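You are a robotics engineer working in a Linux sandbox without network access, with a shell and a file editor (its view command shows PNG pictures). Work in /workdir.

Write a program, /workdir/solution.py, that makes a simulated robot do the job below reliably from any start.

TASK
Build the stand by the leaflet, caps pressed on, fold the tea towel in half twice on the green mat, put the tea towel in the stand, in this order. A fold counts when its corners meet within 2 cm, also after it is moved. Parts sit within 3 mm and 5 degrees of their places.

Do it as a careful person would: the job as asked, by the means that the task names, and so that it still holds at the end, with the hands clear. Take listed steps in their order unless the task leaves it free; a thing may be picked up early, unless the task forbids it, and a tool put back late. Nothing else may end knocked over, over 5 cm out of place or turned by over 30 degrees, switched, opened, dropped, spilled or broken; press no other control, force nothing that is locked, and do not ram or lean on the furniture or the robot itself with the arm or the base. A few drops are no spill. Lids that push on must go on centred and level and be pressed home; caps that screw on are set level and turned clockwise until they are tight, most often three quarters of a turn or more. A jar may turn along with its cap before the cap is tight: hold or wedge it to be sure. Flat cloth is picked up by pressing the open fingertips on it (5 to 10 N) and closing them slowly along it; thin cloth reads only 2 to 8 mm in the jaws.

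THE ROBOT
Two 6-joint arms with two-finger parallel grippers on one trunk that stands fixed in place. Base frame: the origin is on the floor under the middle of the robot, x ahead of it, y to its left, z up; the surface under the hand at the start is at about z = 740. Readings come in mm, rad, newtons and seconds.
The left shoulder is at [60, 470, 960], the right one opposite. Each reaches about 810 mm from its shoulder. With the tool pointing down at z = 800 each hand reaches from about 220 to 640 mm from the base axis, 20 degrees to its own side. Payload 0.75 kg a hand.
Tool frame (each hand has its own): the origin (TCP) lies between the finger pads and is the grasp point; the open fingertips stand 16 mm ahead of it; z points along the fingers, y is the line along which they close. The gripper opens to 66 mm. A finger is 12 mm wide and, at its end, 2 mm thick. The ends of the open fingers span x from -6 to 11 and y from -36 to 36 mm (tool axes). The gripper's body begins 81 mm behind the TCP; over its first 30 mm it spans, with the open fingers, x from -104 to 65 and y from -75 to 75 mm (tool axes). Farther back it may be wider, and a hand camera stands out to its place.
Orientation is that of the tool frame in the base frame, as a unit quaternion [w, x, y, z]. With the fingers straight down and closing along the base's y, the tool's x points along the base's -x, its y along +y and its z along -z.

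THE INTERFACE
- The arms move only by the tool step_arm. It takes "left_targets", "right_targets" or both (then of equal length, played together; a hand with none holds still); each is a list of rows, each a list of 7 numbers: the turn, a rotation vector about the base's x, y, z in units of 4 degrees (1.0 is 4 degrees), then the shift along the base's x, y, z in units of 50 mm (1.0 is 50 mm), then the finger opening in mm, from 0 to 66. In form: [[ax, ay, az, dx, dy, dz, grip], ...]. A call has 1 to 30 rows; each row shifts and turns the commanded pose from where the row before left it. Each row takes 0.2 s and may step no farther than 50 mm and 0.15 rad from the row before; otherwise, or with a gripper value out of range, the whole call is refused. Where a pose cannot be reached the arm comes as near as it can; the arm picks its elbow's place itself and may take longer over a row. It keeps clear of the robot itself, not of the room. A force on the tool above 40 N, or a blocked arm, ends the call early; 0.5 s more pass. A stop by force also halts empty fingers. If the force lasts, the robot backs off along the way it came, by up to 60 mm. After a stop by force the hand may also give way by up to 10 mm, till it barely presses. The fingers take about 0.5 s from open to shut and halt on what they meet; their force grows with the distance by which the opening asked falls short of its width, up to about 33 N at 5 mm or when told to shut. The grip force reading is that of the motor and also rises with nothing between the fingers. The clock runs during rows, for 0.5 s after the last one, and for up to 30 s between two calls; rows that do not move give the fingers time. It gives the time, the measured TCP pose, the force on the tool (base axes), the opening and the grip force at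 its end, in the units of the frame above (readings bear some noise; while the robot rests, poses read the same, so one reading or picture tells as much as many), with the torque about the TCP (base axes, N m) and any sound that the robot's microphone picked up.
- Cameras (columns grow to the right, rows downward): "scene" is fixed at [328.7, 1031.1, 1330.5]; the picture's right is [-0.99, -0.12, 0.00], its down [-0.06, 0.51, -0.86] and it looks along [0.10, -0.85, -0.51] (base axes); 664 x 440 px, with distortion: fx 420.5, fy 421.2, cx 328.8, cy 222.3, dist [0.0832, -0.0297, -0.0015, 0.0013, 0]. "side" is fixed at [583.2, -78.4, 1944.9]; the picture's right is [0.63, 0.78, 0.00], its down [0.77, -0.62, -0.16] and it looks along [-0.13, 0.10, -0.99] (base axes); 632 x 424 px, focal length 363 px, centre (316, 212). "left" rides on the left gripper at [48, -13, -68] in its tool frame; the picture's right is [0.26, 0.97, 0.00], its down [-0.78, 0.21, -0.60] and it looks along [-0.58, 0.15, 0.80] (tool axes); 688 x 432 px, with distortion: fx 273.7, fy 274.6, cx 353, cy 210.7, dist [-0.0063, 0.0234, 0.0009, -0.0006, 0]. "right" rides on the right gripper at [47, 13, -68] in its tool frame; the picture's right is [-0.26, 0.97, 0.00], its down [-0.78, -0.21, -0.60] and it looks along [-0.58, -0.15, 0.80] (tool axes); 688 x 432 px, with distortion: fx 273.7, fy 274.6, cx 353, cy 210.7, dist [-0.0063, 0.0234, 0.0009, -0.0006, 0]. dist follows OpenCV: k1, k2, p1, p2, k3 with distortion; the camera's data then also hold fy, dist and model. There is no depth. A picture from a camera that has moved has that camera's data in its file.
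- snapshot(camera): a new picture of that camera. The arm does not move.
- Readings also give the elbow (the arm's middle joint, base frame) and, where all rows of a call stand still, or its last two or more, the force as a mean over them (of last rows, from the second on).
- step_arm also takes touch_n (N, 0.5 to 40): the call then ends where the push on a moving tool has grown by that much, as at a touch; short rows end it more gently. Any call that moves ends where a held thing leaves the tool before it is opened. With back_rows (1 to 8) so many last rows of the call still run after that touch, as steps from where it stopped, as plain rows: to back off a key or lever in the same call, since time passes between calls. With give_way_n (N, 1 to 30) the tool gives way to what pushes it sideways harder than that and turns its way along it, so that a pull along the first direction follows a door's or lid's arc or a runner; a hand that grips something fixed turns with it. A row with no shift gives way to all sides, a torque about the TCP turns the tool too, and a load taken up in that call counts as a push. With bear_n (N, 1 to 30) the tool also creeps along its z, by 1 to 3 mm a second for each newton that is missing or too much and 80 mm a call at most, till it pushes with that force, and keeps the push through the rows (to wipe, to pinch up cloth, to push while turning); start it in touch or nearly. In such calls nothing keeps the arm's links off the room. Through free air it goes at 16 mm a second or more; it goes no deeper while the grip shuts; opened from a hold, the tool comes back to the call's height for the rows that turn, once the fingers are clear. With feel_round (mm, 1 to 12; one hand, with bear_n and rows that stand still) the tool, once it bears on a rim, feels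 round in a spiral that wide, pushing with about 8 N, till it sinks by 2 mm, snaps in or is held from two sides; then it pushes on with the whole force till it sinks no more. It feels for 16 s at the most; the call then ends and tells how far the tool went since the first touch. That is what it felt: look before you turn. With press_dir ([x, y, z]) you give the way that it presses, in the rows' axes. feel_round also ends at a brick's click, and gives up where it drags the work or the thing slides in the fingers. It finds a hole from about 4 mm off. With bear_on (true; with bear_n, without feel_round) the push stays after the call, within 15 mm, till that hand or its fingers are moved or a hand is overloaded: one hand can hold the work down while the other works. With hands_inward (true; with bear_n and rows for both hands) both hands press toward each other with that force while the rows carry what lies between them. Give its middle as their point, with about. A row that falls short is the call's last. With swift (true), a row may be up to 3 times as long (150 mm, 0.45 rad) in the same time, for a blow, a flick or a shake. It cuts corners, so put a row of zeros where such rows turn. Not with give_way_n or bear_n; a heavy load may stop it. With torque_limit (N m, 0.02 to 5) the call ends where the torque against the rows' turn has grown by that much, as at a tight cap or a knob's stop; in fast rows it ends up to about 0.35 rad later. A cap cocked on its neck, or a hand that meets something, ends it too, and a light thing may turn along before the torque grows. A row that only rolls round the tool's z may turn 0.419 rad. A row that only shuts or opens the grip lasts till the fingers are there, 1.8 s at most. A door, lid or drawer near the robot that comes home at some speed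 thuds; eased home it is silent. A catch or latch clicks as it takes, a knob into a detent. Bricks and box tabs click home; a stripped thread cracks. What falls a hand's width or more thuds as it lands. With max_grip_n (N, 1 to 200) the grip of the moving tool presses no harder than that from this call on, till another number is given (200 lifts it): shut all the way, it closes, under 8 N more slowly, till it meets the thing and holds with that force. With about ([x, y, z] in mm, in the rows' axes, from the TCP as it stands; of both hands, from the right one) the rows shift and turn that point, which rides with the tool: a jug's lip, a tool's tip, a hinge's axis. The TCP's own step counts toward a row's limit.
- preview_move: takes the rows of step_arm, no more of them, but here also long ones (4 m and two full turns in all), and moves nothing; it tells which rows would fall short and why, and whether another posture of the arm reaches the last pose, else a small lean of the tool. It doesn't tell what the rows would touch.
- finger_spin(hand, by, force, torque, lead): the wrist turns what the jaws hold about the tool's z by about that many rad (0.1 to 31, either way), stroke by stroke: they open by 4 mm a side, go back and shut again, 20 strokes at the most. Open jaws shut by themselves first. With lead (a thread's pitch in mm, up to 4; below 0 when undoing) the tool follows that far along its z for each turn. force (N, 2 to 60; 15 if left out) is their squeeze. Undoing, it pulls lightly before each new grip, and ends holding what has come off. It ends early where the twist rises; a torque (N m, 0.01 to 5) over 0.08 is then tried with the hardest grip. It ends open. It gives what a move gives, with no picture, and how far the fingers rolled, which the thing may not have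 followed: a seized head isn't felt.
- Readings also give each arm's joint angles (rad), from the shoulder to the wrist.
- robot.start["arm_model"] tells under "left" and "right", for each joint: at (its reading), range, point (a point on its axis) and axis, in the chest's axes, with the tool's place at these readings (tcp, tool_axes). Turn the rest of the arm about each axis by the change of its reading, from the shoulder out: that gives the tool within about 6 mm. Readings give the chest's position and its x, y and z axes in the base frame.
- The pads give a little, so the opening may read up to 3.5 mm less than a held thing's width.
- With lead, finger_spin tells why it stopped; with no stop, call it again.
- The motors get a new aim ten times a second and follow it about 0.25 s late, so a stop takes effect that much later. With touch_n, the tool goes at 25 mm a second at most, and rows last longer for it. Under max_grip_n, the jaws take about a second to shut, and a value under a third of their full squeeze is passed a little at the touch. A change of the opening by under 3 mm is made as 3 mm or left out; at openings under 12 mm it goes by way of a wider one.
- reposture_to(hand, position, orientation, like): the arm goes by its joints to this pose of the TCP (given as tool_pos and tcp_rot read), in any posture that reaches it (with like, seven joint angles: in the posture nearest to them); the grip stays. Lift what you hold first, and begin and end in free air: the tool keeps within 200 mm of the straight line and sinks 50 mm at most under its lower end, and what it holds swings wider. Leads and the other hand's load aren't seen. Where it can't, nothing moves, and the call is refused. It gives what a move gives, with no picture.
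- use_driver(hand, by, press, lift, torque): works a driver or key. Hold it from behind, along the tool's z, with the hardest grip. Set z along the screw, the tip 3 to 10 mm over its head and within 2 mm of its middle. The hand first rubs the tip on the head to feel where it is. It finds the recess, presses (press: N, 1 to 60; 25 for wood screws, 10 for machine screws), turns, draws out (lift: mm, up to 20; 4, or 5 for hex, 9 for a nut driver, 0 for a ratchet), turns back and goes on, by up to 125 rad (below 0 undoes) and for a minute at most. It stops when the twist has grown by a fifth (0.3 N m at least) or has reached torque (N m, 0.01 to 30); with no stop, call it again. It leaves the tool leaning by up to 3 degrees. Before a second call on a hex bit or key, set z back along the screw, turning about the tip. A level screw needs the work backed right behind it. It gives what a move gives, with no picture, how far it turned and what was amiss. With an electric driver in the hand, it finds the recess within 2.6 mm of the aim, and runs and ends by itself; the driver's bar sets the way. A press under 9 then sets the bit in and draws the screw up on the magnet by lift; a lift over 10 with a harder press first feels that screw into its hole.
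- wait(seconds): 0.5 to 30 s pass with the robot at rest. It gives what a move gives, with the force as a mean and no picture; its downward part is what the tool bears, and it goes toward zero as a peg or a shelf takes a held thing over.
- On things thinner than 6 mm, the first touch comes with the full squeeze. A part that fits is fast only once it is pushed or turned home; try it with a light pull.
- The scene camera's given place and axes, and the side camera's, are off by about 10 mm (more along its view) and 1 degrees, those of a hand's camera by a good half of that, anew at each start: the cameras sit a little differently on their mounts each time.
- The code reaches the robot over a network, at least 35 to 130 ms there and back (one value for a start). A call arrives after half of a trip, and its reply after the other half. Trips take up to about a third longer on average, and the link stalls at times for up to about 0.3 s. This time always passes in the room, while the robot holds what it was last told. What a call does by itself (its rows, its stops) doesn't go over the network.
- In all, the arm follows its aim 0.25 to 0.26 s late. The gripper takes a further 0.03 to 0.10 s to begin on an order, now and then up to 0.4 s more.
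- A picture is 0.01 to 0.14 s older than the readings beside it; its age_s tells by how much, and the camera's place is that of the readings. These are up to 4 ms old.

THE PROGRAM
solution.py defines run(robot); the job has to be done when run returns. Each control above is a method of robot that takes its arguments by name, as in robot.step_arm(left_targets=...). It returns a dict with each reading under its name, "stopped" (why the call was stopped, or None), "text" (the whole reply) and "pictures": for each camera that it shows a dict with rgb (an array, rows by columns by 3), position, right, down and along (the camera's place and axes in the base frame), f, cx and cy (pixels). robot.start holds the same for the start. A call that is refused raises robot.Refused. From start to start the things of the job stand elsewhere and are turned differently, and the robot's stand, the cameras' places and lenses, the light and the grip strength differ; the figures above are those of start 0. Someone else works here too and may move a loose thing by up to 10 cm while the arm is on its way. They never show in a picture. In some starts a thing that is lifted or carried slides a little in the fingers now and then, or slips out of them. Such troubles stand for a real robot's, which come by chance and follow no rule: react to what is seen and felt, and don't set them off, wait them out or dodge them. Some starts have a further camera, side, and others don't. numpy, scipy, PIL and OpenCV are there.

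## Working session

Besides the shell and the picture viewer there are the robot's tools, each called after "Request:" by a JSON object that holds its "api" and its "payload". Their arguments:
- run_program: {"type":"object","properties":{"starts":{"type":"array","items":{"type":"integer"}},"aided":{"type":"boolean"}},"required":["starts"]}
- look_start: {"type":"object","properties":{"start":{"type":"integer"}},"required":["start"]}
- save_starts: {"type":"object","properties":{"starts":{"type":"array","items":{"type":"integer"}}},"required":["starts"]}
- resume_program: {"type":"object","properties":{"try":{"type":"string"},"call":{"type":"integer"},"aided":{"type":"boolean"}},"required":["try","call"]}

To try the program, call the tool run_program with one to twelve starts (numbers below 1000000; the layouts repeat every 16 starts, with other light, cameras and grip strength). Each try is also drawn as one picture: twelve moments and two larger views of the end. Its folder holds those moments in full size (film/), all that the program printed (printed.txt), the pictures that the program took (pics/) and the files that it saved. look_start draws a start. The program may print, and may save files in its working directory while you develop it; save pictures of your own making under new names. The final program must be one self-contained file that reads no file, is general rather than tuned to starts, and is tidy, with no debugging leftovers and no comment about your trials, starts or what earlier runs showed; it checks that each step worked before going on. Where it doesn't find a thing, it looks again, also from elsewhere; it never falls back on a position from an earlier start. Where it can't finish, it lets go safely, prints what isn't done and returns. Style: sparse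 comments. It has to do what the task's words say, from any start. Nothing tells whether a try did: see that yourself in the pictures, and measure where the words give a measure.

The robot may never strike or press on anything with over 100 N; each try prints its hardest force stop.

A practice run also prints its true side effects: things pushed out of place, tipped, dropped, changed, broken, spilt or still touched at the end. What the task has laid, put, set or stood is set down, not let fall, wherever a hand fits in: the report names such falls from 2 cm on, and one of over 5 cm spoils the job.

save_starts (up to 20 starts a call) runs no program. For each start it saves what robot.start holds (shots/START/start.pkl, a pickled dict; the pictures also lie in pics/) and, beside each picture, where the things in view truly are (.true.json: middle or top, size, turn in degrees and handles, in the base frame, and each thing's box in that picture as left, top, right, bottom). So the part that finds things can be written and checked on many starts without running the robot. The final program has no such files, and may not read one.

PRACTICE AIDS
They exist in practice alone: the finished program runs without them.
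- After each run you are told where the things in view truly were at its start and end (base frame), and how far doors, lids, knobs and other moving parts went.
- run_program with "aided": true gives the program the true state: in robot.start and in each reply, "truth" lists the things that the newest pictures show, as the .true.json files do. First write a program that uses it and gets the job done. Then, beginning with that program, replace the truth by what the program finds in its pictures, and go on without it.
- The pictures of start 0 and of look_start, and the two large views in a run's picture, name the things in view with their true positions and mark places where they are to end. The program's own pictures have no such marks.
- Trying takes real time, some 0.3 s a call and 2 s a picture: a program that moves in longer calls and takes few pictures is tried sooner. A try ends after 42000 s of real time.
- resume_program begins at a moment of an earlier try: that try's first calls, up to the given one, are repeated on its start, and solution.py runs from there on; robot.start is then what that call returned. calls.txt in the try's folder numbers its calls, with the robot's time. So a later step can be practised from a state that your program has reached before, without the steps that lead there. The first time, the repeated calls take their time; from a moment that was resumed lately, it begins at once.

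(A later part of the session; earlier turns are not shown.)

```bash
cd /workdir/dev && python3 t134.py 144 147 148 149 156 | sed 's/||.*//' | cut -c1-200
```

```text
258  [6/13 e-1,-6,-10 w19] [10/2 e-1,-10,-16 w21] [6/3 e-0,-3,-8 w14] 
259  [22/6 e-7,-5,-31 w37] [6/6 e-3,1,-7 w13] 
260  [22/6 e-2,1,-21 w24] [14/4 e-2,4,-6 w14] [10/2 e-1,6,-2 w11] 
261  [26/11 e-4,-11,-26 w27] [26/11 e-4,-12,-27 w29] [26/11 e-4,-12,-26 w28] [26/11 e-4,-11,-26 w28] [24/11 e-4,-12,-26 w28] [24/11 e-4,-11,-25 w27]
262  [18/12 e-2,-1,-26 w38] [18/1 e-3,-5,-22 w25] [18/1 e7,15,-9 w28] [16/1 e7,20,1 w21] [12/1 e5,20,6 w21] 
263  [16/12 e-4,-11,-16 w21] [16/1 e-3,-10,-17 w21] [4/2 e-4,-6,-8 w13] 
264  [18/10 e-2,-11,-19 w22] [18/4 e-2,-12,-21 w24] [6/4 e-1,-4,-8 w14] 
265  [24/2 e-3,-10,-29 w31] [16/2 e0,-1,-20 w23] [14/2 e-1,2,-15 w19] [8/2 e-2,1,-9 w13] 
266  [22/4 e-7,-7,-25 w28] [12/4 e0,5,-5 w15] [2/4 e0,7,3 w13] 
267  [20/6 e-5,-4,-25 w27] [16/4 e-0,4,-13 w18] [14/6 e-1,4,-10 w15] [10/8 e-1,4,-8 w14] 
268  [18/6 e-2,-10,-21 w24] [4/1 e-2,-4,-7 w14] 
269  [22/7 e-0,-2,-23 w25] [12/4 e2,8,0 w18] [6/5 e2,11,5 w20] 
270  [18/14 e-2,-3,-20 w23] [22/1 e-3,-6,-26 w28] [16/0 e-2,-3,-20 w22] [6/2 e-2,-1,-7 w12] 
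271  [22/6 e-2,-8,-25 w27] [14/6 e7,6,-5 w17] [10/7 e8,9,-0 w18] 
272  [26/8 e-1,-7,-28 w30] [16/7 e4,9,-3 w15] [14/7 e6,16,2 w18] [6/8 e6,29,20 w30] 
273  [22/4 e-6,-15,-28 w30] [8/4 e-4,-6,-11 w17] 
274  [28/4 e-2,-12,-29 w31] [16/5 e6,6,-11 w21] [10/6 e5,9,-1 w13] 
275  [24/5 e-4,-2,-26 w28] [14/4 e-1,2,-12 w16] [8/6 e-2,3,-9 w15] 
276  [20/12 e-5,-5,-22 w26] [18/2 e-6,-6,-25 w32] [6/1 e-4,-2,-10 w22] 
277  [26/4 e-5,-17,-30 w31] [8/2 e-2,-10,-13 w16] 
278  [20/6 e-4,-3,-23 w26] [10/6 e-0,4,-8 w13] [8/6 e-1,3,-7 w12] 
279  [18/16 e-4,-17,-20 w22] [18/10 e-3,-16,-20 w21] [6/11 e-1,-8,-8 w17] 
280 
281  [26/16 e-2,-12,-34 w43] [28/1 e0,-12,-33 w37] [18/1 e-0,-2,-20 w23] [4/2 e-0,-0,-7 w15] 
282  [22/8 e-4,-10,-27 w29] [6/8 e-3,-3,-9 w13] 
283  [26/8 e-3,-4,-29 w30] [18/8 e2,2,-16 w20] [18/8 e1,2,-15 w19] [14/8 e2,6,-12 w19] [12/7 e2,8,-7 w16] 
284  [24/7 e-4,-11,-26 w28] [4/6 e-2,-4,-6 w12] 
285  [28/5 e-3,-10,-30 w32] [16/4 e8,6,-12 w24] [8/5 e9,8,-3 w16] 
286  [26/6 e-4,-13,-30 w31] [18/6 e8,8,-11 w22] [2/6 e6,8,3 w12] 
287  [18/7 e-3,-7,-21 w23] [4/7 e0,0,-6 w16] 
288  [26/8 e1,-3,-26 w28] [16/7 e2,10,-4 w18] [12/8 e3,17,6 w19] [2/10 e5,22,19 w23] 
289 
290  [30/6 e-0,-12,-31 w33] [16/6 e3,-0,-16 w21] [6/6 e3,4,-5 w12] 
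291  [20/5 e-5,-9,-25 w28] [2/6 e-2,-1,-7 w14] 
292  [24/2 e-1,-3,-27 w29] [16/4 e2,10,-6 w17] [14/2 e2,12,-2 w17] [4/2 e2,14,8 w15] 
293  [28/2 e-4,-15,-32 w33] [4/1 e-1,-4,-9 w19] 
294  [14/14 e-1,1,-13 w21] [16/1 e-1,-0,-16 w21] [2/2 e-0,3,-2 w13] 
295  [26/10 e-4,-10,-26 w28] [14/10 e2,2,-8 w17] [6/10 e3,3,-4 w15] 
296  [16/4 e-3,-13,-22 w24] [0/5 e-2,-5,-7 w14] 
297  [20/14 e-2,-12,-22 w27] [20/2 e-3,-13,-22 w24] [2/3 e2,-3,-1 w9] 
298  [24/4 e-6,-10,-29 w30] [16/5 e-1,1,-17 w19] [12/3 e-0,3,-9 w13] [2/2 e-1,4,-2 w8] 
299  [32/6 e-1,-6,-36 w38] [20/10 e3,2,-18 w25] [22/9 e3,2,-21 w26] [10/10 e3,4,-9 w16] 
300 
301  [24/5 e-4,-6,-28 w29] [16/6 e7,9,-9 w19] [8/5 e6,10,0 w13] 
302  [30/8 e-5,-10,-34 w35] [16/10 e2,-0,-16 w20] [14/10 e5,11,-4 w17] [2/11 e5,13,7 w14] 
303  [16/14 e-3,-7,-17 w22] [16/2 e-5,-8,-20 w23] [4/2 e-2,-0,-6 w12] 
304  [18/4 e-4,-4,-22 w23] [12/4 e0,3,-8 w14] [6/3 e-1,4,-3 w11] 
305  [24/4 e-2,-13,-27 w29] [4/4 e-0,-2,-7 w14] 
306 
307  [20/6 e-3,-2,-21 w23] [2/7 e0,4,-3 w12] 
308  [24/8 e-3,0,-23 w25] [10/5 e-2,5,-2 w11] [4/7 e-2,9,4 w12] 
309  [20/14 e-1,-15,-22 w27] [22/14 e-1,-15,-22 w27] [20/14 e-1,-15,-22 w27] [6/14 e-1,-8,-11 w18] 
313 
314  [22/7 e-0,-6,-25 w27] [14/6 e7,11,-2 w14] [4/9 e8,13,6 w16] 
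317  [32/4 e-5,-9,-34 w36] [16/4 e6,7,-10 w18] [16/2 e8,13,-4 w18] [6/4 e7,13,4 w15] 
318  [24/8 e-1,-10,-28 w29] [16/8 e12,11,-7 w22] [14/8 e12,10,-5 w19] [14/6 e11,11,2 w13] [2/10 e13,17,12 w19] 
319 
320 
335 
336 
```

```bash
cd /workdir && grep -n "def take_closed_corner" -A42 runs/149_start303/solution.py | grep -v "say(" | cut -d- -f2- | cut -c1-170; cat dev/build.py dev/e64.py dev/ed.py; cat dev/devtools.py
```

```text
2345:    def take_closed_corner(self, arm, bite):
        """Sweeps the corner where both folds meet together from its two sides, and lifts it if the jaws hold it."""
        corner = self.folded @ frame([*-FOLDED, 0]) @ HALF_TURN
        shot = self.look(arm, apply(corner, [-25, -25, 0]), bearing(corner[:, 0]) + 0.8, 230, 13, 12, 'closed')
        corner, share = self.cloth([shot]).corner(corner, 1, (90, 70), 40, 18)
        if share < 0.35:
            raise Trouble('the closed corner of the towel is not where it was')
        corner = corner @ frame(axes=rz(np.pi / 4))
        pose, push = tip_pose(apply(corner, [-bite, 0, 0]), bearing(corner[:, 0])), {arm: -8 * UP}
        self.travel(arm, raised(pose, 50), raised(pose, 18), opening=OPEN)
        self.settle(arm, within=1.5)
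        self.move(arm, raised(pose, 2), speed=30)
        self.move_together({arm: [pose] * 3}, speed=0, push=push)
        self.move_together({arm: [pose] * 27}, speed=0, grips={arm: 0}, push=push)
        self.jaws(arm, 0, 2)
        self.move(arm, raised(pose, 15), speed=60)
        if arm.opening < 1:
            self.let_go(arm, OPEN)
            return False
        self.move(arm, shifted(pose, 11 * corner[:3, 0] + 80 * UP), speed=60)
        return True

    def stow(self):
        """Draws the towel by its closed corner over the left wall and round into the far right corner of the stand."""
        self.measure_stand()
        arm, ahead = self.right, bearing(self.stand[:, 0])
        way = np.pi / 2 + 0.7 * max(ahead, 0)
        self.find_folded()
        self.steer(arm, [-20, -35, 4], frame(at_height(apply(self.stand, [3, DOWEL_Y, 0]) + 190 * toward(way), CLOTH), rz(way - rad(55))))
        peek(self, 'steered')  #dev
        if not any(self.take_closed_corner(arm, bite) for bite in (21, 25, 18, 29)):
            raise Trouble('the right hand missed the towel')
        first = heading_of(arm.goal)
        turn = wrap(ahead - np.pi / 4 - first)
        for *stop, share in STOW:
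            self.move(arm, tip_pose(apply(self.stand, stop), first + share * turn, rad(5)), speed=60)
        self.move_together({arm: [raised(arm.goal, 1)] * 8}, speed=0, grips={arm: 50})
        self.move(arm, raised(arm.goal, 110), speed=80)
        peek(self, 'stowed')  #dev

    def find_stowed(self):
import sys,glob,re
# usage: build.py [final] [extra files...]
args=sys.argv[1:]; final='final' in args; extra=[a for a in args if a!='final']
src=''.join(open(f).read() for f in sorted(glob.glob('/workdir/src/*.py')))
for f in extra: src+='\n\n'+open(f).read()
if final:
    src='\n'.join(l for l in src.split('\n') if not l.rstrip().endswith('#dev'))
    src=re.sub(r'\n{4,}','\n\n\n',src); src=src.replace('Rotation\n\n\nTABLE','Rotation\n\nTABLE')
compile(src,'s','exec')
open('/workdir/solution.py','w').write(src)
def topple(self, way):
    arm = self.right
    pose = self.measure(arm, BOARD, self.board)
    held = self.take(arm, BOARD, pose)
    self.put(arm, held, frame(pose[:3, 3] + 6 * UP, spin(self.stand[:3, 0] * rad(35 * way)) @ pose[:3, :3]), TABLE + 30, wider=40)
    self.rest(arm)
def run(robot):
    try:
        job = Job(robot)
        steps = job.steps()
        way = {}.get(start_number())
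        if way:
            def again():
                job.troubled = True
                steps[11][1]()
            job.work(steps[:11] + [('topple', lambda: topple(job, way)), (steps[11][0], again)])
            job.work(steps[12:] + [('final', lambda: (peek(job, 'final'), None)[1])])
        else:
            job.work(steps + [('final', lambda: (peek(job, 'final'), None)[1])])
        say('END', job.calls, job.clock)
    except Exception:
        say(traceback.format_exc())
def sub(fn, *pairs):
    s=open(fn).read()
    for a,b in pairs:
        assert s.count(a)==1, (fn, a, s.count(a))
        s=s.replace(a,b)
    open(fn,'w').write(s)
def between(fn, a, b, new):
    s=open(fn).read(); i=s.index(a); j=len(s) if b is None else s.index(b,i+1)
    open(fn,'w').write(s[:i]+new+s[j:])
def watch(rig, arm, target, heading, distance, tilt):
    rig.travel(arm, view_pose(arm, target, heading, distance, 10, tilt), opening=66)
    rig.watcher = arm.name

def peek(rig, tag, cams=('scene',)):
    cams = ([rig.watcher] if getattr(rig, 'watcher', None) else []) + list(cams)
    for c in cams:
        r = rig.robot.snapshot(camera=c); rig.calls += 1
        keep('peek', tag, c, packed(r['pictures'][c]['rgb']))
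    rig.truth = r.get('truth')
    for t in rig.truth or []:
        if t['name'] == 'tea towel':
            c = np.array(t['own_corners'])
            f = lambda v: str(np.round(v).astype(int).tolist()).replace(' ', '')
            say('PEEK', rig.calls, tag, f(c), 'gaps', f(c[3] - c[0]), f(c[2] - c[1]), *(['second', f(c[0] - c[1]), f(c[3] - c[2]), 'worst', round(max(norm(a - b) for a in c for b in c))] if norm(c[0] - c[1]) < 100 else []))
            return np.array(t['own_corners'])

def run_number():
    import os
    return int(os.path.basename(os.getcwd()).split('_')[0])

def start_number():
    import os
    return int(os.path.basename(os.getcwd()).split('start')[1].split('_')[0])

def checkpoint(job, tag):
    state = {k: v for k, v in vars(job).items() if k not in ('robot', 'reply', 'left', 'right', 'arms', 'built', 'slats', 'truth')}
    state.update(built=len(job.built), left=vars(job.left), right=vars(job.right))
    pickle.dump(state, open(f'state_{job.calls}.pkl', 'wb')); say('CHECKPOINT', tag, job.calls, 't', job.clock)

def restored(cls, robot, run, call):
    class R:
        start = pickle.load(open(f'/workdir/shots/{start_number() % 16}/start.pkl', 'rb'))
    job = cls(R); job.robot = robot
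    state = pickle.load(open(f'/workdir/runs/{run:03d}_start{start_number()}/state_{call}.pkl', 'rb'))
    for arm in job.arms: vars(arm).update(state.pop(arm.name))
    vars(job).update(state); job.built = LEAFLET[:job.built]
    return job
```

```bash
cd /workdir && python3 - <<'E'
exec(open('dev/ed.py').read())
sub('src/h_towel.py',
("(-8, -52, 72, 0.6), (28, -75, 58, 0.95), (62, -75, 44, 1.1), (82, -68, 34, 1.1)","(-6, -52, 72, 0.55), (30, -76, 58, 0.85), (62, -76, 44, 1), (82, -70, 34, 1)"),
("BITE = frame([-23, -13, 0], rz(rad(65)))\n",""),
("def take_closed_corner(self, arm, deeper):","def take_closed_corner(self, arm, bite):"),
("corner = corner @ BITE\n","corner = corner @ frame(axes=rz(np.pi / 4))\n"),
("[-deeper, 0, 0]), bearing","[-bite, 0, 0]), bearing"),
("self.take_closed_corner(arm, deeper) for deeper in (0, 4, -3, 8)","self.take_closed_corner(arm, bite) for bite in (21, 25, 18, 29)"),
("wrap(ahead - np.pi / 2 + bearing(BITE[:, 0]) - first)","wrap(ahead - np.pi / 4 - first)"))
sub('src/g_build.py',
("frame([self.mat[0, 3] - 50, arm.goal[1, 3], CLEAR], arm.goal[:3, :3]))","leaned(arm, shifted(arm.goal, [75, -50, 125]), margin=0.0))"),
("if stopped or heights(angle)[tops == top].max() > top - 2:","if stopped or arm.force[2] > 12 or (heights(angle) - tops)[tops >= top].max() > -2:"))
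sub('src/e_find.py',
("        coloured = np.uint8(shot.colour_at(spots) == bar.colour)\n","        coloured, red = (np.uint8(shot.colour_at(spots) == colour) for colour in (bar.colour, RED))\n"),
("        depth = 1 - (green[:, 15:-15] + 1) / (np.minimum(solid[:, 30:], solid[:, :-30]) + 1)\n",
 "        depth = 1 - (green[:, 15:-15] + 1) / (np.minimum(solid[:, 30:], solid[:, :-30]) + 1)\n        depth *= cv2.dilate(red, np.ones((13, 13)))[:, 15:-15] == 0\n"))
E
grep -n "class Shot" -A95 src/c_shot.py | cut -d- -f2- | cut -c1-160; cat dev/lib.py | head -60
```

```text
12:class Shot:
    """A picture of a hand camera, with the camera's calibrated pose."""

    def __init__(self, picture, arm):
        self.arm, self.opening = arm, arm.opening
        self.rgb = np.ascontiguousarray(picture['rgb'])
        self.lens = np.array([[picture['f'], 0, picture['cx']], [0, picture.get('fy', picture['f']), picture['cy']], [0, 0, 1]])
        self.dist = np.array(picture.get('dist', np.zeros(5)), float)
        self.read = arm.ik(camera_pose(picture) @ inverse(arm.mount))
        self.locate()
        self.smooth = cv2.GaussianBlur(self.rgb.astype(np.float32), (0, 0), 0.6)
        self.clear = self.beside_fingers()

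    def locate(self):
        self.camera = self.arm.true_camera(self.read)
        self.tool = self.arm.fk(self.read + self.arm.offsets(self.read))

    def beside_fingers(self):
        mask = np.ones(self.rgb.shape[:2], np.uint8)
        for hull, side in itertools.product(FINGER, (-1, 1)):
            local = apply(inverse(self.camera) @ self.tool, (hull + [0, self.opening / 2, 0]) * [1, side, 1])
            pixels = local[:, :2] / np.maximum(local[:, 2:], 2) * np.diag(self.lens)[:2] + self.lens[:2, 2]
            cv2.fillConvexPoly(mask, cv2.convexHull(pixels.round().astype(np.int32)), 0)
        return cv2.erode(mask, np.ones((5, 5)), borderValue=0)

    def cover(self, solids, pose):
        """The pixels that convex solids, each given by points on it, cover at pose."""
        mask = np.zeros_like(self.clear)
        for points in solids:
            points = apply(pose, points)
            ahead = points[(points - self.camera[:3, 3]) @ self.camera[:3, 2] > 10]
            if len(ahead):
                cv2.fillConvexPoly(mask, cv2.convexHull((8 * self.project(ahead)).round().astype(np.int32)), 1, shift=3)
        return mask

    def without(self, solids, pose):
        """The same picture with the pixels of those solids left out."""
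        other = copy.copy(self)
        other.clear = self.clear & (1 - cv2.dilate(self.cover(solids, pose), np.ones((15, 15))))
        other.__dict__.pop('colours', None)
        return other

    def tinted(self):
        """Red, green and blue without the colour cast; red that is burnt out is guessed from the other two."""
        red, green, blue = np.moveaxis(self.smooth * self.arm.tint + 1, -1, 0)
        return np.where(self.smooth[..., 0] > 243, np.maximum(red, green * np.sqrt(green / blue)), red), green, blue

    def colours(self):
        """The colour class of each pixel."""
        red, green, blue = self.tinted()
        bright = green > 0.5 * np.percentile(green[self.clear > 0], 95)
        warm, glare = np.log(red / blue), self.smooth[..., :2].min(2) > 235
        classes = np.select(
            [(red > 1.7 * green) & (red > 45), (red < 0.68 * green) & (blue > 0.87 * green) & (green > 30),
             (red < 0.72 * green) & (green > 30), (warm > 0.24) & (red > green) & (red > 60), bright & (red > 0.92 * green) | glare],
            [RED, TEAL, GREEN, WOOD, PALE], DARK)
        return classes.astype(np.uint8) * self.clear

    def colour_at(self, points):
        return lookup(self.colours, self.project(points), cv2.INTER_NEAREST)

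    def project(self, points):
        """Pixels of points in the base frame; far outside the picture for points beside or behind it."""
        local = (np.asarray(points, float) - self.camera[:3, 3]) @ self.camera[:3, :3]
        depth = np.maximum(local[..., 2], 1e-3)
        x, y = np.clip(local[..., 0] / depth, -3, 3), np.clip(local[..., 1] / depth, -3, 3)
        k1, k2, p1, p2, k3 = self.dist
        r2 = np.minimum(x * x + y * y, 3.0)
        radial = 1 + r2 * (k1 + r2 * (k2 + r2 * k3))
        u = x * radial + 2 * p1 * x * y + p2 * (r2 + 2 * x * x)
        v = y * radial + p1 * (r2 + 2 * y * y) + 2 * p2 * x * y
        pixels = np.stack([u * self.lens[0, 0] + self.lens[0, 2], v * self.lens[1, 1] + self.lens[1, 2]], -1)
        return np.where(local[..., 2:] > 1, pixels, -1e4)

    def rays(self, pixels):
        flat = cv2.undistortPoints(np.asarray(pixels, float).reshape(-1, 1, 2), self.lens, self.dist)[:, 0]
        return np.c_[flat, np.ones(len(flat))] @ self.camera[:3, :3].T

    def on_plane(self, pixels, z):
        rays = self.rays(pixels)
        return self.camera[:3, 3] + rays * ((z - self.camera[2, 3]) / np.minimum(rays[:, 2:], -1e-3))


def lookup(image, pixels, smooth=cv2.INTER_LINEAR):
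    """Values of an image at pixels of any shape; zero outside it."""
    grid = np.asarray(pixels, np.float32)
    flat = grid if grid.ndim == 3 else grid.reshape(-1, 1, 2)
    return cv2.remap(image, flat, None, smooth).reshape(grid.shape[:-1] + image.shape[2:])


class Chart:
    """A level grid of points, for seeing pictures as from straight above."""

    def __init__(self, low, high, cell):
        self.low, self.cell = np.array(low[:2], float), cell
import sys,glob,types,pickle,numpy as np,cv2
sol=types.ModuleType('sol'); sys.modules['sol']=sol
exec(compile(''.join(open(f).read() for f in sorted(glob.glob('/workdir/src/*.py'))),'/workdir/dev/_all.py','exec'),sol.__dict__)
open('/workdir/dev/_all.py','w').write(''.join(open(f).read() for f in sorted(glob.glob('/workdir/src/*.py'))))
from sol import *
np.set_printoptions(precision=2,suppress=True,linewidth=200)
def start(s): return pickle.load(open(f'/workdir/shots/{s%16}/start.pkl','rb'))
def rundir(r): return glob.glob(f'/workdir/runs/{r}')[0] if '/' not in r else r
def records(r,kind=None):
    out=[]
    with open(rundir(r)+'/log.pkl','rb') as f:
        while True:
            try: e=pickle.load(f)
            except Exception: break
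            if kind is None or e[0]==kind:
                un=lambda x: x if x.ndim==3 else cv2.imdecode(x,1)[...,::-1].copy()
                if e[0]=='shot': e[4]['rgb']=un(e[4]['rgb'])
                if e[0]=='peek': e=e[:3]+(un(e[3]),)
                out.append(e)
    return out
_S0=None
_T={}
def tints(r):
    if r not in _T:
        S=shots(r,'cal',False); _T[r]={}
        for h in ('left','right'):
            Q=[s for s in S if s.arm.name==h]
            if Q:
                for s in Q: s.arm=Q[0].arm
                balance(Q[0].arm,Q,np.array([430,0,741.])); _T[r][h]=Q[0].arm.tint
    return _T[r]
PAL=np.array([[0,0,0],[70,70,70],[255,0,0],[0,200,220],[0,130,0],[220,160,60],[255,255,255]],np.uint8)
def shots(r,tag=None,tint=True):
    global _S0
    _S0=_S0 or start(0); out=[]
    E=records(r,'shot'); last={e[3]:e[5] for e in E}
    for _,n,t,h,pic,err,mount,op,truth in E:
        if not err.any(): err=last[h]
        if tag is not None and not t.startswith(tag): continue
        a=Arm(h,_S0); a.errors=err; a.mount=mount; a.opening=op
        a.tint=[e for e in E if e[3]==h][-1][4]['tint'] if 'tint' in pic else tints(r).get(h,a.tint) if tint else a.tint
        s=Shot(pic,a); s.tag=t; s.n=n; s.truth=truth; out.append(s)
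    return out
def grid(ims,fn='/workdir/view/a.png',cols=2,scale=1,labels=None):
    ims=[np.ascontiguousarray(i if i.ndim==3 else np.dstack([i]*3)) for i in ims]
    if scale!=1: ims=[cv2.resize(i,None,fx=scale,fy=scale,interpolation=cv2.INTER_AREA if scale<1 else cv2.INTER_CUBIC) for i in ims]
    H=max(i.shape[0] for i in ims);W=max(i.shape[1] for i in ims)
    out=np.zeros((H*((len(ims)+cols-1)//cols),W*min(cols,len(ims)),3),np.uint8)
    for k,i in enumerate(ims):
        y,x=k//cols*H,k%cols*W; out[y:y+i.shape[0],x:x+i.shape[1]]=i
        if labels: cv2.putText(out,str(labels[k]),(x+3,y+14),0,0.5,(255,255,0),1)
    cv2.imwrite(fn,out[:,:,::-1])
def dots(im,uv,c=(0,255,0),r=1):
    for u in np.reshape(uv,(-1,2)):
        if np.abs(u).max()<3000: cv2.circle(im,(int(round(u[0]*16)),int(round(u[1]*16))),int(r*16),c,-1,cv2.LINE_AA,4)
def truth_things(s):
    import json
    seen={}
    for f in glob.glob(f'/workdir/shots/{s%16}/pics/*.true.json'):
        for t in json.load(open(f))['things']: seen[(t['name'],tuple(t.get('centre',t.get('top'))))]=t
```

```bash
cd /workdir/dev && cat > t141.py <<'E'
from lib import *
import re,os
for f in sorted(glob.glob('../runs/*/log.txt')):
    run=f.split('/')[2]
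    if int(run.split('_')[0])<136: continue
    L=open(f,errors='ignore').read().split('\n'); want={}
    for i,l in enumerate(L):
        m=re.match(r'BAR tipped (long|short) slat \[(.*?)\] (\S+) (\S+)',l)
        if m and float(m[4])>0.45:
            n=[int(x.split()[1]) for x in L[i-3:i] if x.startswith('   shot')][-1]
            want[n]=(m[1],np.array(m[2].split(),float),float(m[3]),float(m[4]))
    if not want or not os.path.exists(f[:-3]+'pkl'): continue
    k=0
    for e in raw_records(run):
        if e[0]=='shot' and e[1] in want and k<4:
            kind,p,a,mer=want[e[1]]; k+=1
            pose,m=find_tipped(shot_of(e),TIPPED[LONG if kind=='long' else SHORT],frame(p,rz(rad(a))))
            print(run,e[1],kind,p.round(),mer,'->',pose[:3,3].round(),round(float(m),2))
a=Arm('right',start(0))
for mx in (395,430,460,490):
  for my in (-80,0,80):
    s=np.array([mx-154,0.3*my,TABLE+20]); out=[]
    for h in (np.pi/2,a.natural_heading(s)):
        g=tool_pose(s,h); t=leaned(a,shifted(g,[75,-50,125]),margin=0.0)
        out+=[min(a.margin(blend(g,t,k)) for k in np.linspace(0,1,9)),deg(np.arccos(-t[2,2]))]
    print(mx,my,np.array(out))
E
python3 t141.py 2>&1 | grep -v "^   tipped"; rm -f log.txt log.pkl
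```

```text
136_start181 177 long [376. 319. 748.] 1.65 -> [374. 319. 748.] 1.65
137_start181 165 long [327. 289. 750.] 1.06 -> [327. 289. 750.] 1.03
138_start216 258 long [ 377. -266.  751.] 1.94 -> [ 377. -266.  751.] 1.93
138_start216 480 long [723. 226. 787.] 0.82 -> [699. 210. 778.] -0.0
138_start216 487 long [ 411. -292.  774.] 0.61 -> [ 426. -244.  749.] 0.14
138_start216 852 long [685. 174. 746.] 0.64 -> [667. 191. 759.] -0.0
138_start217 607 short [712. 351. 747.] 0.72 -> [712. 351. 747.] 0.7
139_start229 680 short [325. -34. 742.] 1.28 -> [324. -33. 744.] 1.15
139_start232 476 long [694. 412. 765.] 1.24 -> [733. 408. 734.] 0.14
139_start232 480 long [706. 409. 761.] 0.66 -> [705. 409. 761.] 0.67
139_start232 482 long [706. 407. 757.] 0.73 -> [707. 407. 757.] 0.73
139_start232 535 long [703. 411. 755.] 0.57 -> [707. 406. 756.] 0.67
143_start256 477 long [327.  43. 767.] 1.5 -> [334.  27. 743.] 0.56
143_start256 479 long [331.  47. 770.] 1.04 -> [343.  26. 741.] 0.33
143_start256 524 long [326.  43. 767.] 1.59 -> [334.  27. 743.] 0.44
143_start256 526 long [326.  47. 770.] 1.16 -> [335.  27. 741.] 0.73
143_start257 252 long [250. -20. 744.] 1.44 -> [250. -20. 744.] 1.44
143_start257 318 long [251. -20. 744.] 1.24 -> [251. -20. 744.] 1.25
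144_start269 371 short [429. 376. 750.] 0.91 -> [429. 375. 751.] 0.42
144_start269 418 short [429. 374. 751.] 0.5 -> [429. 374. 751.] 0.49
144_start269 420 short [429. 374. 751.] 0.5 -> [429. 372. 746.] 0.32
144_start269 422 short [429. 374. 751.] 0.5 -> [429. 377. 754.] 0.06
156_start306 347 long [ 344. -456.  748.] 1.69 -> [ 328. -495.  739.] 0.08
156_start306 484 long [ 490. -562.  784.] 0.62 -> [ 474. -564.  805.] 0.0
156_start313 341 long [ 343. -426.  747.] 1.7 -> [ 333. -394.  746.] 0.06
156_start313 349 long [ 341. -418.  747.] 1.7 -> [ 334. -395.  748.] 0.07
156_start313 402 long [ 341. -427.  748.] 1.66 -> [ 333. -393.  747.] 0.04
156_start313 410 long [ 339. -418.  746.] 1.71 -> [ 352. -402.  760.] 0.08
395 -80 [0.44 0.   0.44 0.  ]
395 0 [0.38 0.   0.38 0.  ]
395 80 [0.31 0.   0.31 0.  ]
430 -80 [0.4 0.  0.4 0. ]
430 0 [0.34 0.   0.34 0.  ]
430 80 [0.26 0.   0.26 0.  ]
460 -80 [0.36 0.   0.36 0.  ]
460 0 [0.29 0.   0.29 0.  ]
460 80 [0.22 0.   0.22 0.  ]
490 -80 [0.31 0.   0.31 0.  ]
490 0 [0.24 0.   0.24 0.  ]
490 80 [0.16 0.   0.16 0.  ]
```

```bash
cd /workdir/dev && cat > t142.py <<'E'
# per OPEN on the mat: pile end movement (measured), true L1 movement, jog lag
import re,sys,glob,numpy as np
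who=sys.argv[1]
for r in sys.argv[2:]:
  for d in sorted(glob.glob(f'/workdir/runs/{r}*')):
    L=open(d+'/log.txt',errors='ignore').read().split('\n'); f=lambda v:','.join(f'{x:.0f}' for x in v)
    far=max([0]+[k for k,m in enumerate(L) if m.startswith('FAR [')])
    out='';first=None;jog=None
    for i,l in enumerate(L):
        if l.startswith('JOG'): jog=np.array(l.split('[')[1].split(']')[0].split(),float)
        if not l.startswith('OPEN '+who) or i<far or not L[i+1].startswith('PEEK'): continue
        t=l.split(']')[1].split(); ang=np.radians(float(t[0])); sh=float(t[-1]); end=float(t[2]); E=np.array([-np.sin(ang),np.cos(ang),0])
        m=np.array(l.split('[')[1].split(']')[0].split(),float)@E[:2]+end
        c=np.array(eval(L[i+1].split()[3]),float)[[0,3,2,1]]; e=c@E
        if first is None: first=(m,e[0]); jog=None
        if jog is not None: out+=f' <{jog@E:.0f} z{jog[2]:.1f}>'
        out+=f' [{sh:.0f} m{m-first[0]:.0f}|{f(e-first[1])}]'
    if out: print(d[-3:],out)
E
python3 t142.py left 144 147 148 149 156 | cut -c1-170
```

```text
258  [6 m0|0,-1,-6,-10] <-6 z2.0> [10 m0|-2,-3,-12,-18] <-2 z1.6> [6 m2|-0,-0,-3,-8]
259  [22 m0|0,-7,-5,-31] <-2 z1.6> [6 m8|6,3,7,-1]
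260  [22 m0|0,-2,1,-21] <-4 z0.6> [14 m11|9,7,13,3] <-1 z0.3> [10 m19|18,17,24,16]
261  [26 m0|0,-4,-11,-26] [26 m2|3,-0,-9,-24] [26 m2|3,-0,-9,-23] [26 m3|3,-0,-8,-23] [24 m2|3,-0,-9,-23] [24 m3|3,-0,-8,-22]
262  [18 m0|0,-2,-1,-26] <-2 z1.8> [18 m-0|0,-3,-4,-22] <-4 z2.6> [18 m25|9,16,24,0] <-2 z1.7> [16 m46|26,33,46,27] <-3 z1.7> [12 m63|45,49,65,51]
263  [16 m0|0,-4,-11,-16] <-2 z1.9> [16 m-1|-3,-6,-13,-20] <-3 z1.4> [4 m5|6,2,-0,-2]
264  [18 m0|0,-2,-11,-19] <-1 z0.6> [18 m2|2,-0,-10,-19] <-2 z0.4> [6 m9|9,8,5,1]
265  [24 m0|0,-3,-10,-29] <-3 z2.4> [16 m7|6,6,5,-14] <-2 z1.4> [14 m17|13,12,15,-2] <-3 z1.3> [8 m19|16,14,17,7]
266  [22 m0|0,-7,-7,-25] <-3 z1.0> [12 m14|4,4,9,-1] <-3 z0.7> [2 m18|11,11,18,14]
267  [20 m0|0,-5,-4,-25] <-1 z1.6> [16 m11|4,4,8,-9] <-4 z1.7> [14 m16|11,10,15,1] <-1 z1.6> [10 m18|14,13,18,6]
268  [18 m0|0,-2,-10,-21] <-3 z1.8> [4 m7|6,4,2,-1]
269  [22 m0|0,-0,-2,-23] <-3 z1.1> [12 m24|9,11,18,9] <-3 z0.8> [6 m30|18,20,30,24]
270  [18 m0|0,-2,-3,-20] <-4 z4.7> [22 m-1|-1,-4,-7,-27] <1 z7.3> [16 m6|4,2,1,-16] <-3 z0.5> [6 m8|7,5,6,-0]
271  [22 m0|0,-2,-8,-25] <-3 z2.1> [14 m17|5,12,11,-0] <-4 z1.5> [10 m23|12,20,21,12]
272  [26 m0|0,-1,-7,-28] <-4 z0.9> [16 m17|2,6,11,-1] <-4 z1.5> [14 m31|11,17,27,13] <-2 z2.3> [6 m41|12,18,41,32]
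273  [22 m0|0,-6,-15,-28] <-3 z1.7> [8 m4|3,-1,-2,-8]
274  [28 m0|0,-2,-12,-29] <-3 z1.9> [16 m13|6,12,12,-5] <-2 z1.4> [10 m20|12,17,21,11]
275  [24 m0|0,-4,-2,-26] <-3 z0.9> [14 m8|6,5,8,-6] <-4 z1.1> [8 m15|13,11,16,4]
276  [20 m0|0,-5,-5,-22] <-2 z1.2> [18 m-2|0,-6,-5,-25] <-1 z1.9> [6 m1|0,-4,-1,-9]
277  [26 m0|0,-5,-17,-30] <-3 z2.9> [8 m2|4,2,-6,-8]
278  [20 m0|0,-4,-3,-23] <-3 z1.0> [10 m4|1,1,5,-7] <-2 z0.8> [8 m8|6,5,9,-1]
279  [18 m0|0,-4,-17,-20] <-2 z2.9> [18 m-2|-3,-6,-19,-23] <-2 z1.0> [6 m6|6,5,-2,-2]
281  [26 m0|0,-2,-12,-34] <-1 z2.5> [28 m0|-1,-1,-13,-34] <-3 z0.9> [18 m3|3,3,1,-17] <-3 z0.9> [4 m4|5,5,5,-2]
282  [22 m0|0,-4,-10,-27] <-4 z1.2> [6 m5|3,0,-0,-6]
283  [26 m0|0,-3,-4,-29] <-3 z0.5> [18 m6|3,5,5,-13] <-4 z0.6> [18 m14|9,10,11,-6] <-5 z0.6> [14 m16|11,13,17,-1] <-3 z0.4> [12 m19|14,16,22,7]
284  [24 m0|0,-4,-11,-26] <-2 z1.7> [4 m7|5,3,2,-1]
285  [28 m0|0,-3,-10,-30] <-2 z1.4> [16 m15|8,16,14,-4] <-2 z1.5> [8 m24|16,25,24,13]
286  [26 m0|0,-4,-13,-30] <-4 z0.6> [18 m18|7,15,15,-4] <-4 z1.3> [2 m19|10,16,18,13]
287  [18 m0|0,-3,-7,-21] <-3 z1.6> [4 m6|3,3,3,-3]
288  [26 m0|0,1,-3,-26] <-3 z1.1> [16 m17|4,6,14,0] <-3 z1.3> [12 m31|12,15,29,18] <-5 z0.6> [2 m33|11,16,33,30]
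290  [30 m0|0,-0,-12,-31] <-3 z1.3> [16 m6|4,7,4,-12] <-3 z1.0> [6 m13|10,13,14,5]
291  [20 m0|0,-5,-9,-25] <-2 z0.1> [2 m3|3,1,2,-4]
292  [24 m0|0,-1,-3,-27] <-1 z0.9> [16 m19|6,8,16,0] <-3 z0.7> [14 m31|15,17,27,13] <-2 z0.5> [4 m35|21,23,35,29]
293  [28 m0|0,-4,-15,-32] <-4 z1.8> [4 m4|6,5,1,-4]
294  [14 m0|0,-1,1,-13] <-3 z0.7> [16 m1|1,-0,1,-15] <-3 z0.7> [2 m3|4,4,7,2]
295  [26 m0|0,-4,-10,-26] <-3 z0.3> [14 m10|7,9,9,-1] <-3 z0.7> [6 m16|13,16,16,9]
296  [16 m0|0,-3,-13,-22] <-2 z1.1> [0 m4|7,5,2,0]
297  [20 m0|0,-2,-12,-22] <-0 z2.0> [20 m0|-1,-4,-14,-23] <-4 z1.4> [2 m1|-0,2,-3,-1]
298  [24 m0|0,-6,-10,-29] <-2 z1.3> [16 m12|8,7,9,-9] <-3 z1.5> [12 m21|16,16,19,7] <2 z0.8> [2 m24|21,20,25,19]
299  [32 m0|0,-1,-6,-36] <-4 z1.6> [20 m11|5,8,7,-13] <-3 z4.3> [22 m19|15,18,17,-6] <-2 z1.2> [10 m26|22,25,26,13]
301  [24 m0|0,-4,-6,-28] <-3 z1.2> [16 m15|2,9,11,-7] <-2 z1.1> [8 m22|10,16,20,10]
302  [30 m0|0,-5,-10,-34] <-3 z2.3> [16 m12|7,9,7,-9] <-2 z3.2> [14 m20|6,11,17,2] <-5 z0.8> [2 m19|8,13,21,15]
303  [16 m0|0,-3,-7,-17] <-2 z1.1> [16 m-0|-0,-5,-8,-20] <-3 z1.2> [4 m2|2,0,2,-4]
304  [18 m0|0,-4,-4,-22] <-2 z0.6> [12 m11|4,4,7,-4] <-3 z-0.0> [6 m15|8,7,12,5]
305  [24 m0|0,-2,-13,-27] <-3 z1.9> [4 m6|4,4,3,-3]
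307  [20 m0|0,-3,-2,-21] <-2 z1.4> [2 m5|4,4,8,1]
308  [24 m0|0,-3,0,-23] <-3 z2.0> [10 m14|5,3,10,3] <-4 z1.7> [4 m17|8,6,17,12]
309  [20 m0|0,-1,-15,-22] [22 m0|0,-1,-15,-22] [20 m-1|0,-1,-15,-22] <-3 z0.6> [6 m3|6,5,-1,-5]
314  [22 m0|0,-0,-6,-25] <-3 z1.4> [14 m19|5,12,16,3] <-4 z1.4> [4 m25|12,20,25,18]
317  [32 m0|0,-5,-9,-34] <-4 z1.8> [16 m12|4,10,11,-6] <-2 z3.4> [16 m22|8,16,21,4] <-4 z1.3> [6 m27|16,23,29,20]
318  [24 m0|0,-1,-10,-28] <-2 z1.0> [16 m20|5,17,16,-2] <-2 z0.8> [14 m39|26,38,36,21] <-3 z0.8> [14 m56|39,50,50,41] <-4 z0.4> [2 m57|39,52,56,51]
```

```bash
cd /workdir && cat > dev/e68.py <<'E'
class Trial(Job):
    def jog2(self, arm, corner, at, first, last, layers, force=8):
        stop, heading = apply(corner, [-JOG_INSET, at, -1 + (4 - layers) * 0.75]), bearing(corner[:, 0])
        widths = np.linspace(first, last, 9)
        poses = best_pitched(arm, lambda pitch: [frame(stop, spin(-corner[:3, 0] * layers * LAYER / (width + 2)))
                                                 @ tip_pose(-width / 2 * corner[:3, 1], heading, pitch) for width in widths])
        self.travel(arm, raised(poses[0], 60), raised(poses[0], 20), opening=widths[0])
        self.settle(arm, within=1.5)
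        self.move(arm, poses[0], speed=30)
        self.move_together({arm: poses[:1] * 3}, speed=0, push={arm: -force * UP})
        say('PIN', at, first, last, layers, apply(inverse(corner), tips(arm)) + [0, first / 2, 0]); self.shoot(arm, 'pin'); peek(self, 'pinned')
        self.drag(arm, poses[1:] + poses[-1:], force, 0, grips={arm: widths[-1]})
        say('JOG', tips(arm) - apply(poses[-1], TIP * UP), float(deg(np.arcsin(-poses[0][2, 0]))), arm.opening); self.shoot(arm, 'jog'); peek(self, 'rubbed')
        arm.goal = arm.pose
        self.move_together({arm: [raised(arm.pose, 15), raised(arm.pose, 60)]}, speed=40, grips={arm: max(30, last)})

    def trial(self, depth, layers):
        arm = self.left
        corner, short, ledge = self.measure_layers(arm, self.folded @ frame([*FOLDED, 0]))
        if ledge > 10.5:
            self.jog(arm, corner @ frame([0, -short - 2 * JOG_INSET, 0], rz(-np.pi / 2)), ledge + 7, 4)
            corner, short, ledge = self.measure_layers(arm, corner)
        for allowed in (5, 5, 7, 9, 12):
            if short < allowed:
                break
            if short > 12:
                at = min(11 - short, -5)
                self.jog2(arm, corner, at, at + short + depth, depth - 3, layers)
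            else:
                self.jog(arm, corner, short + 6, 4)
            corner, short, ledge = self.measure_layers(arm, corner)
        peek(self, 'jogged')

def run(robot):
    try:
        job = Trial(robot)
        steps = job.steps()
        depth = (13, 27)[start_number() // 16 % 2]
        job.work(steps[:2] + steps[-6:-3])
        job.trial(depth, 1.3)
        say('END', job.calls, job.clock)
    except Exception:
        say(traceback.format_exc())
E
python3 dev/build.py dev/devtools.py dev/e68.py
```

```text
(no output)
```

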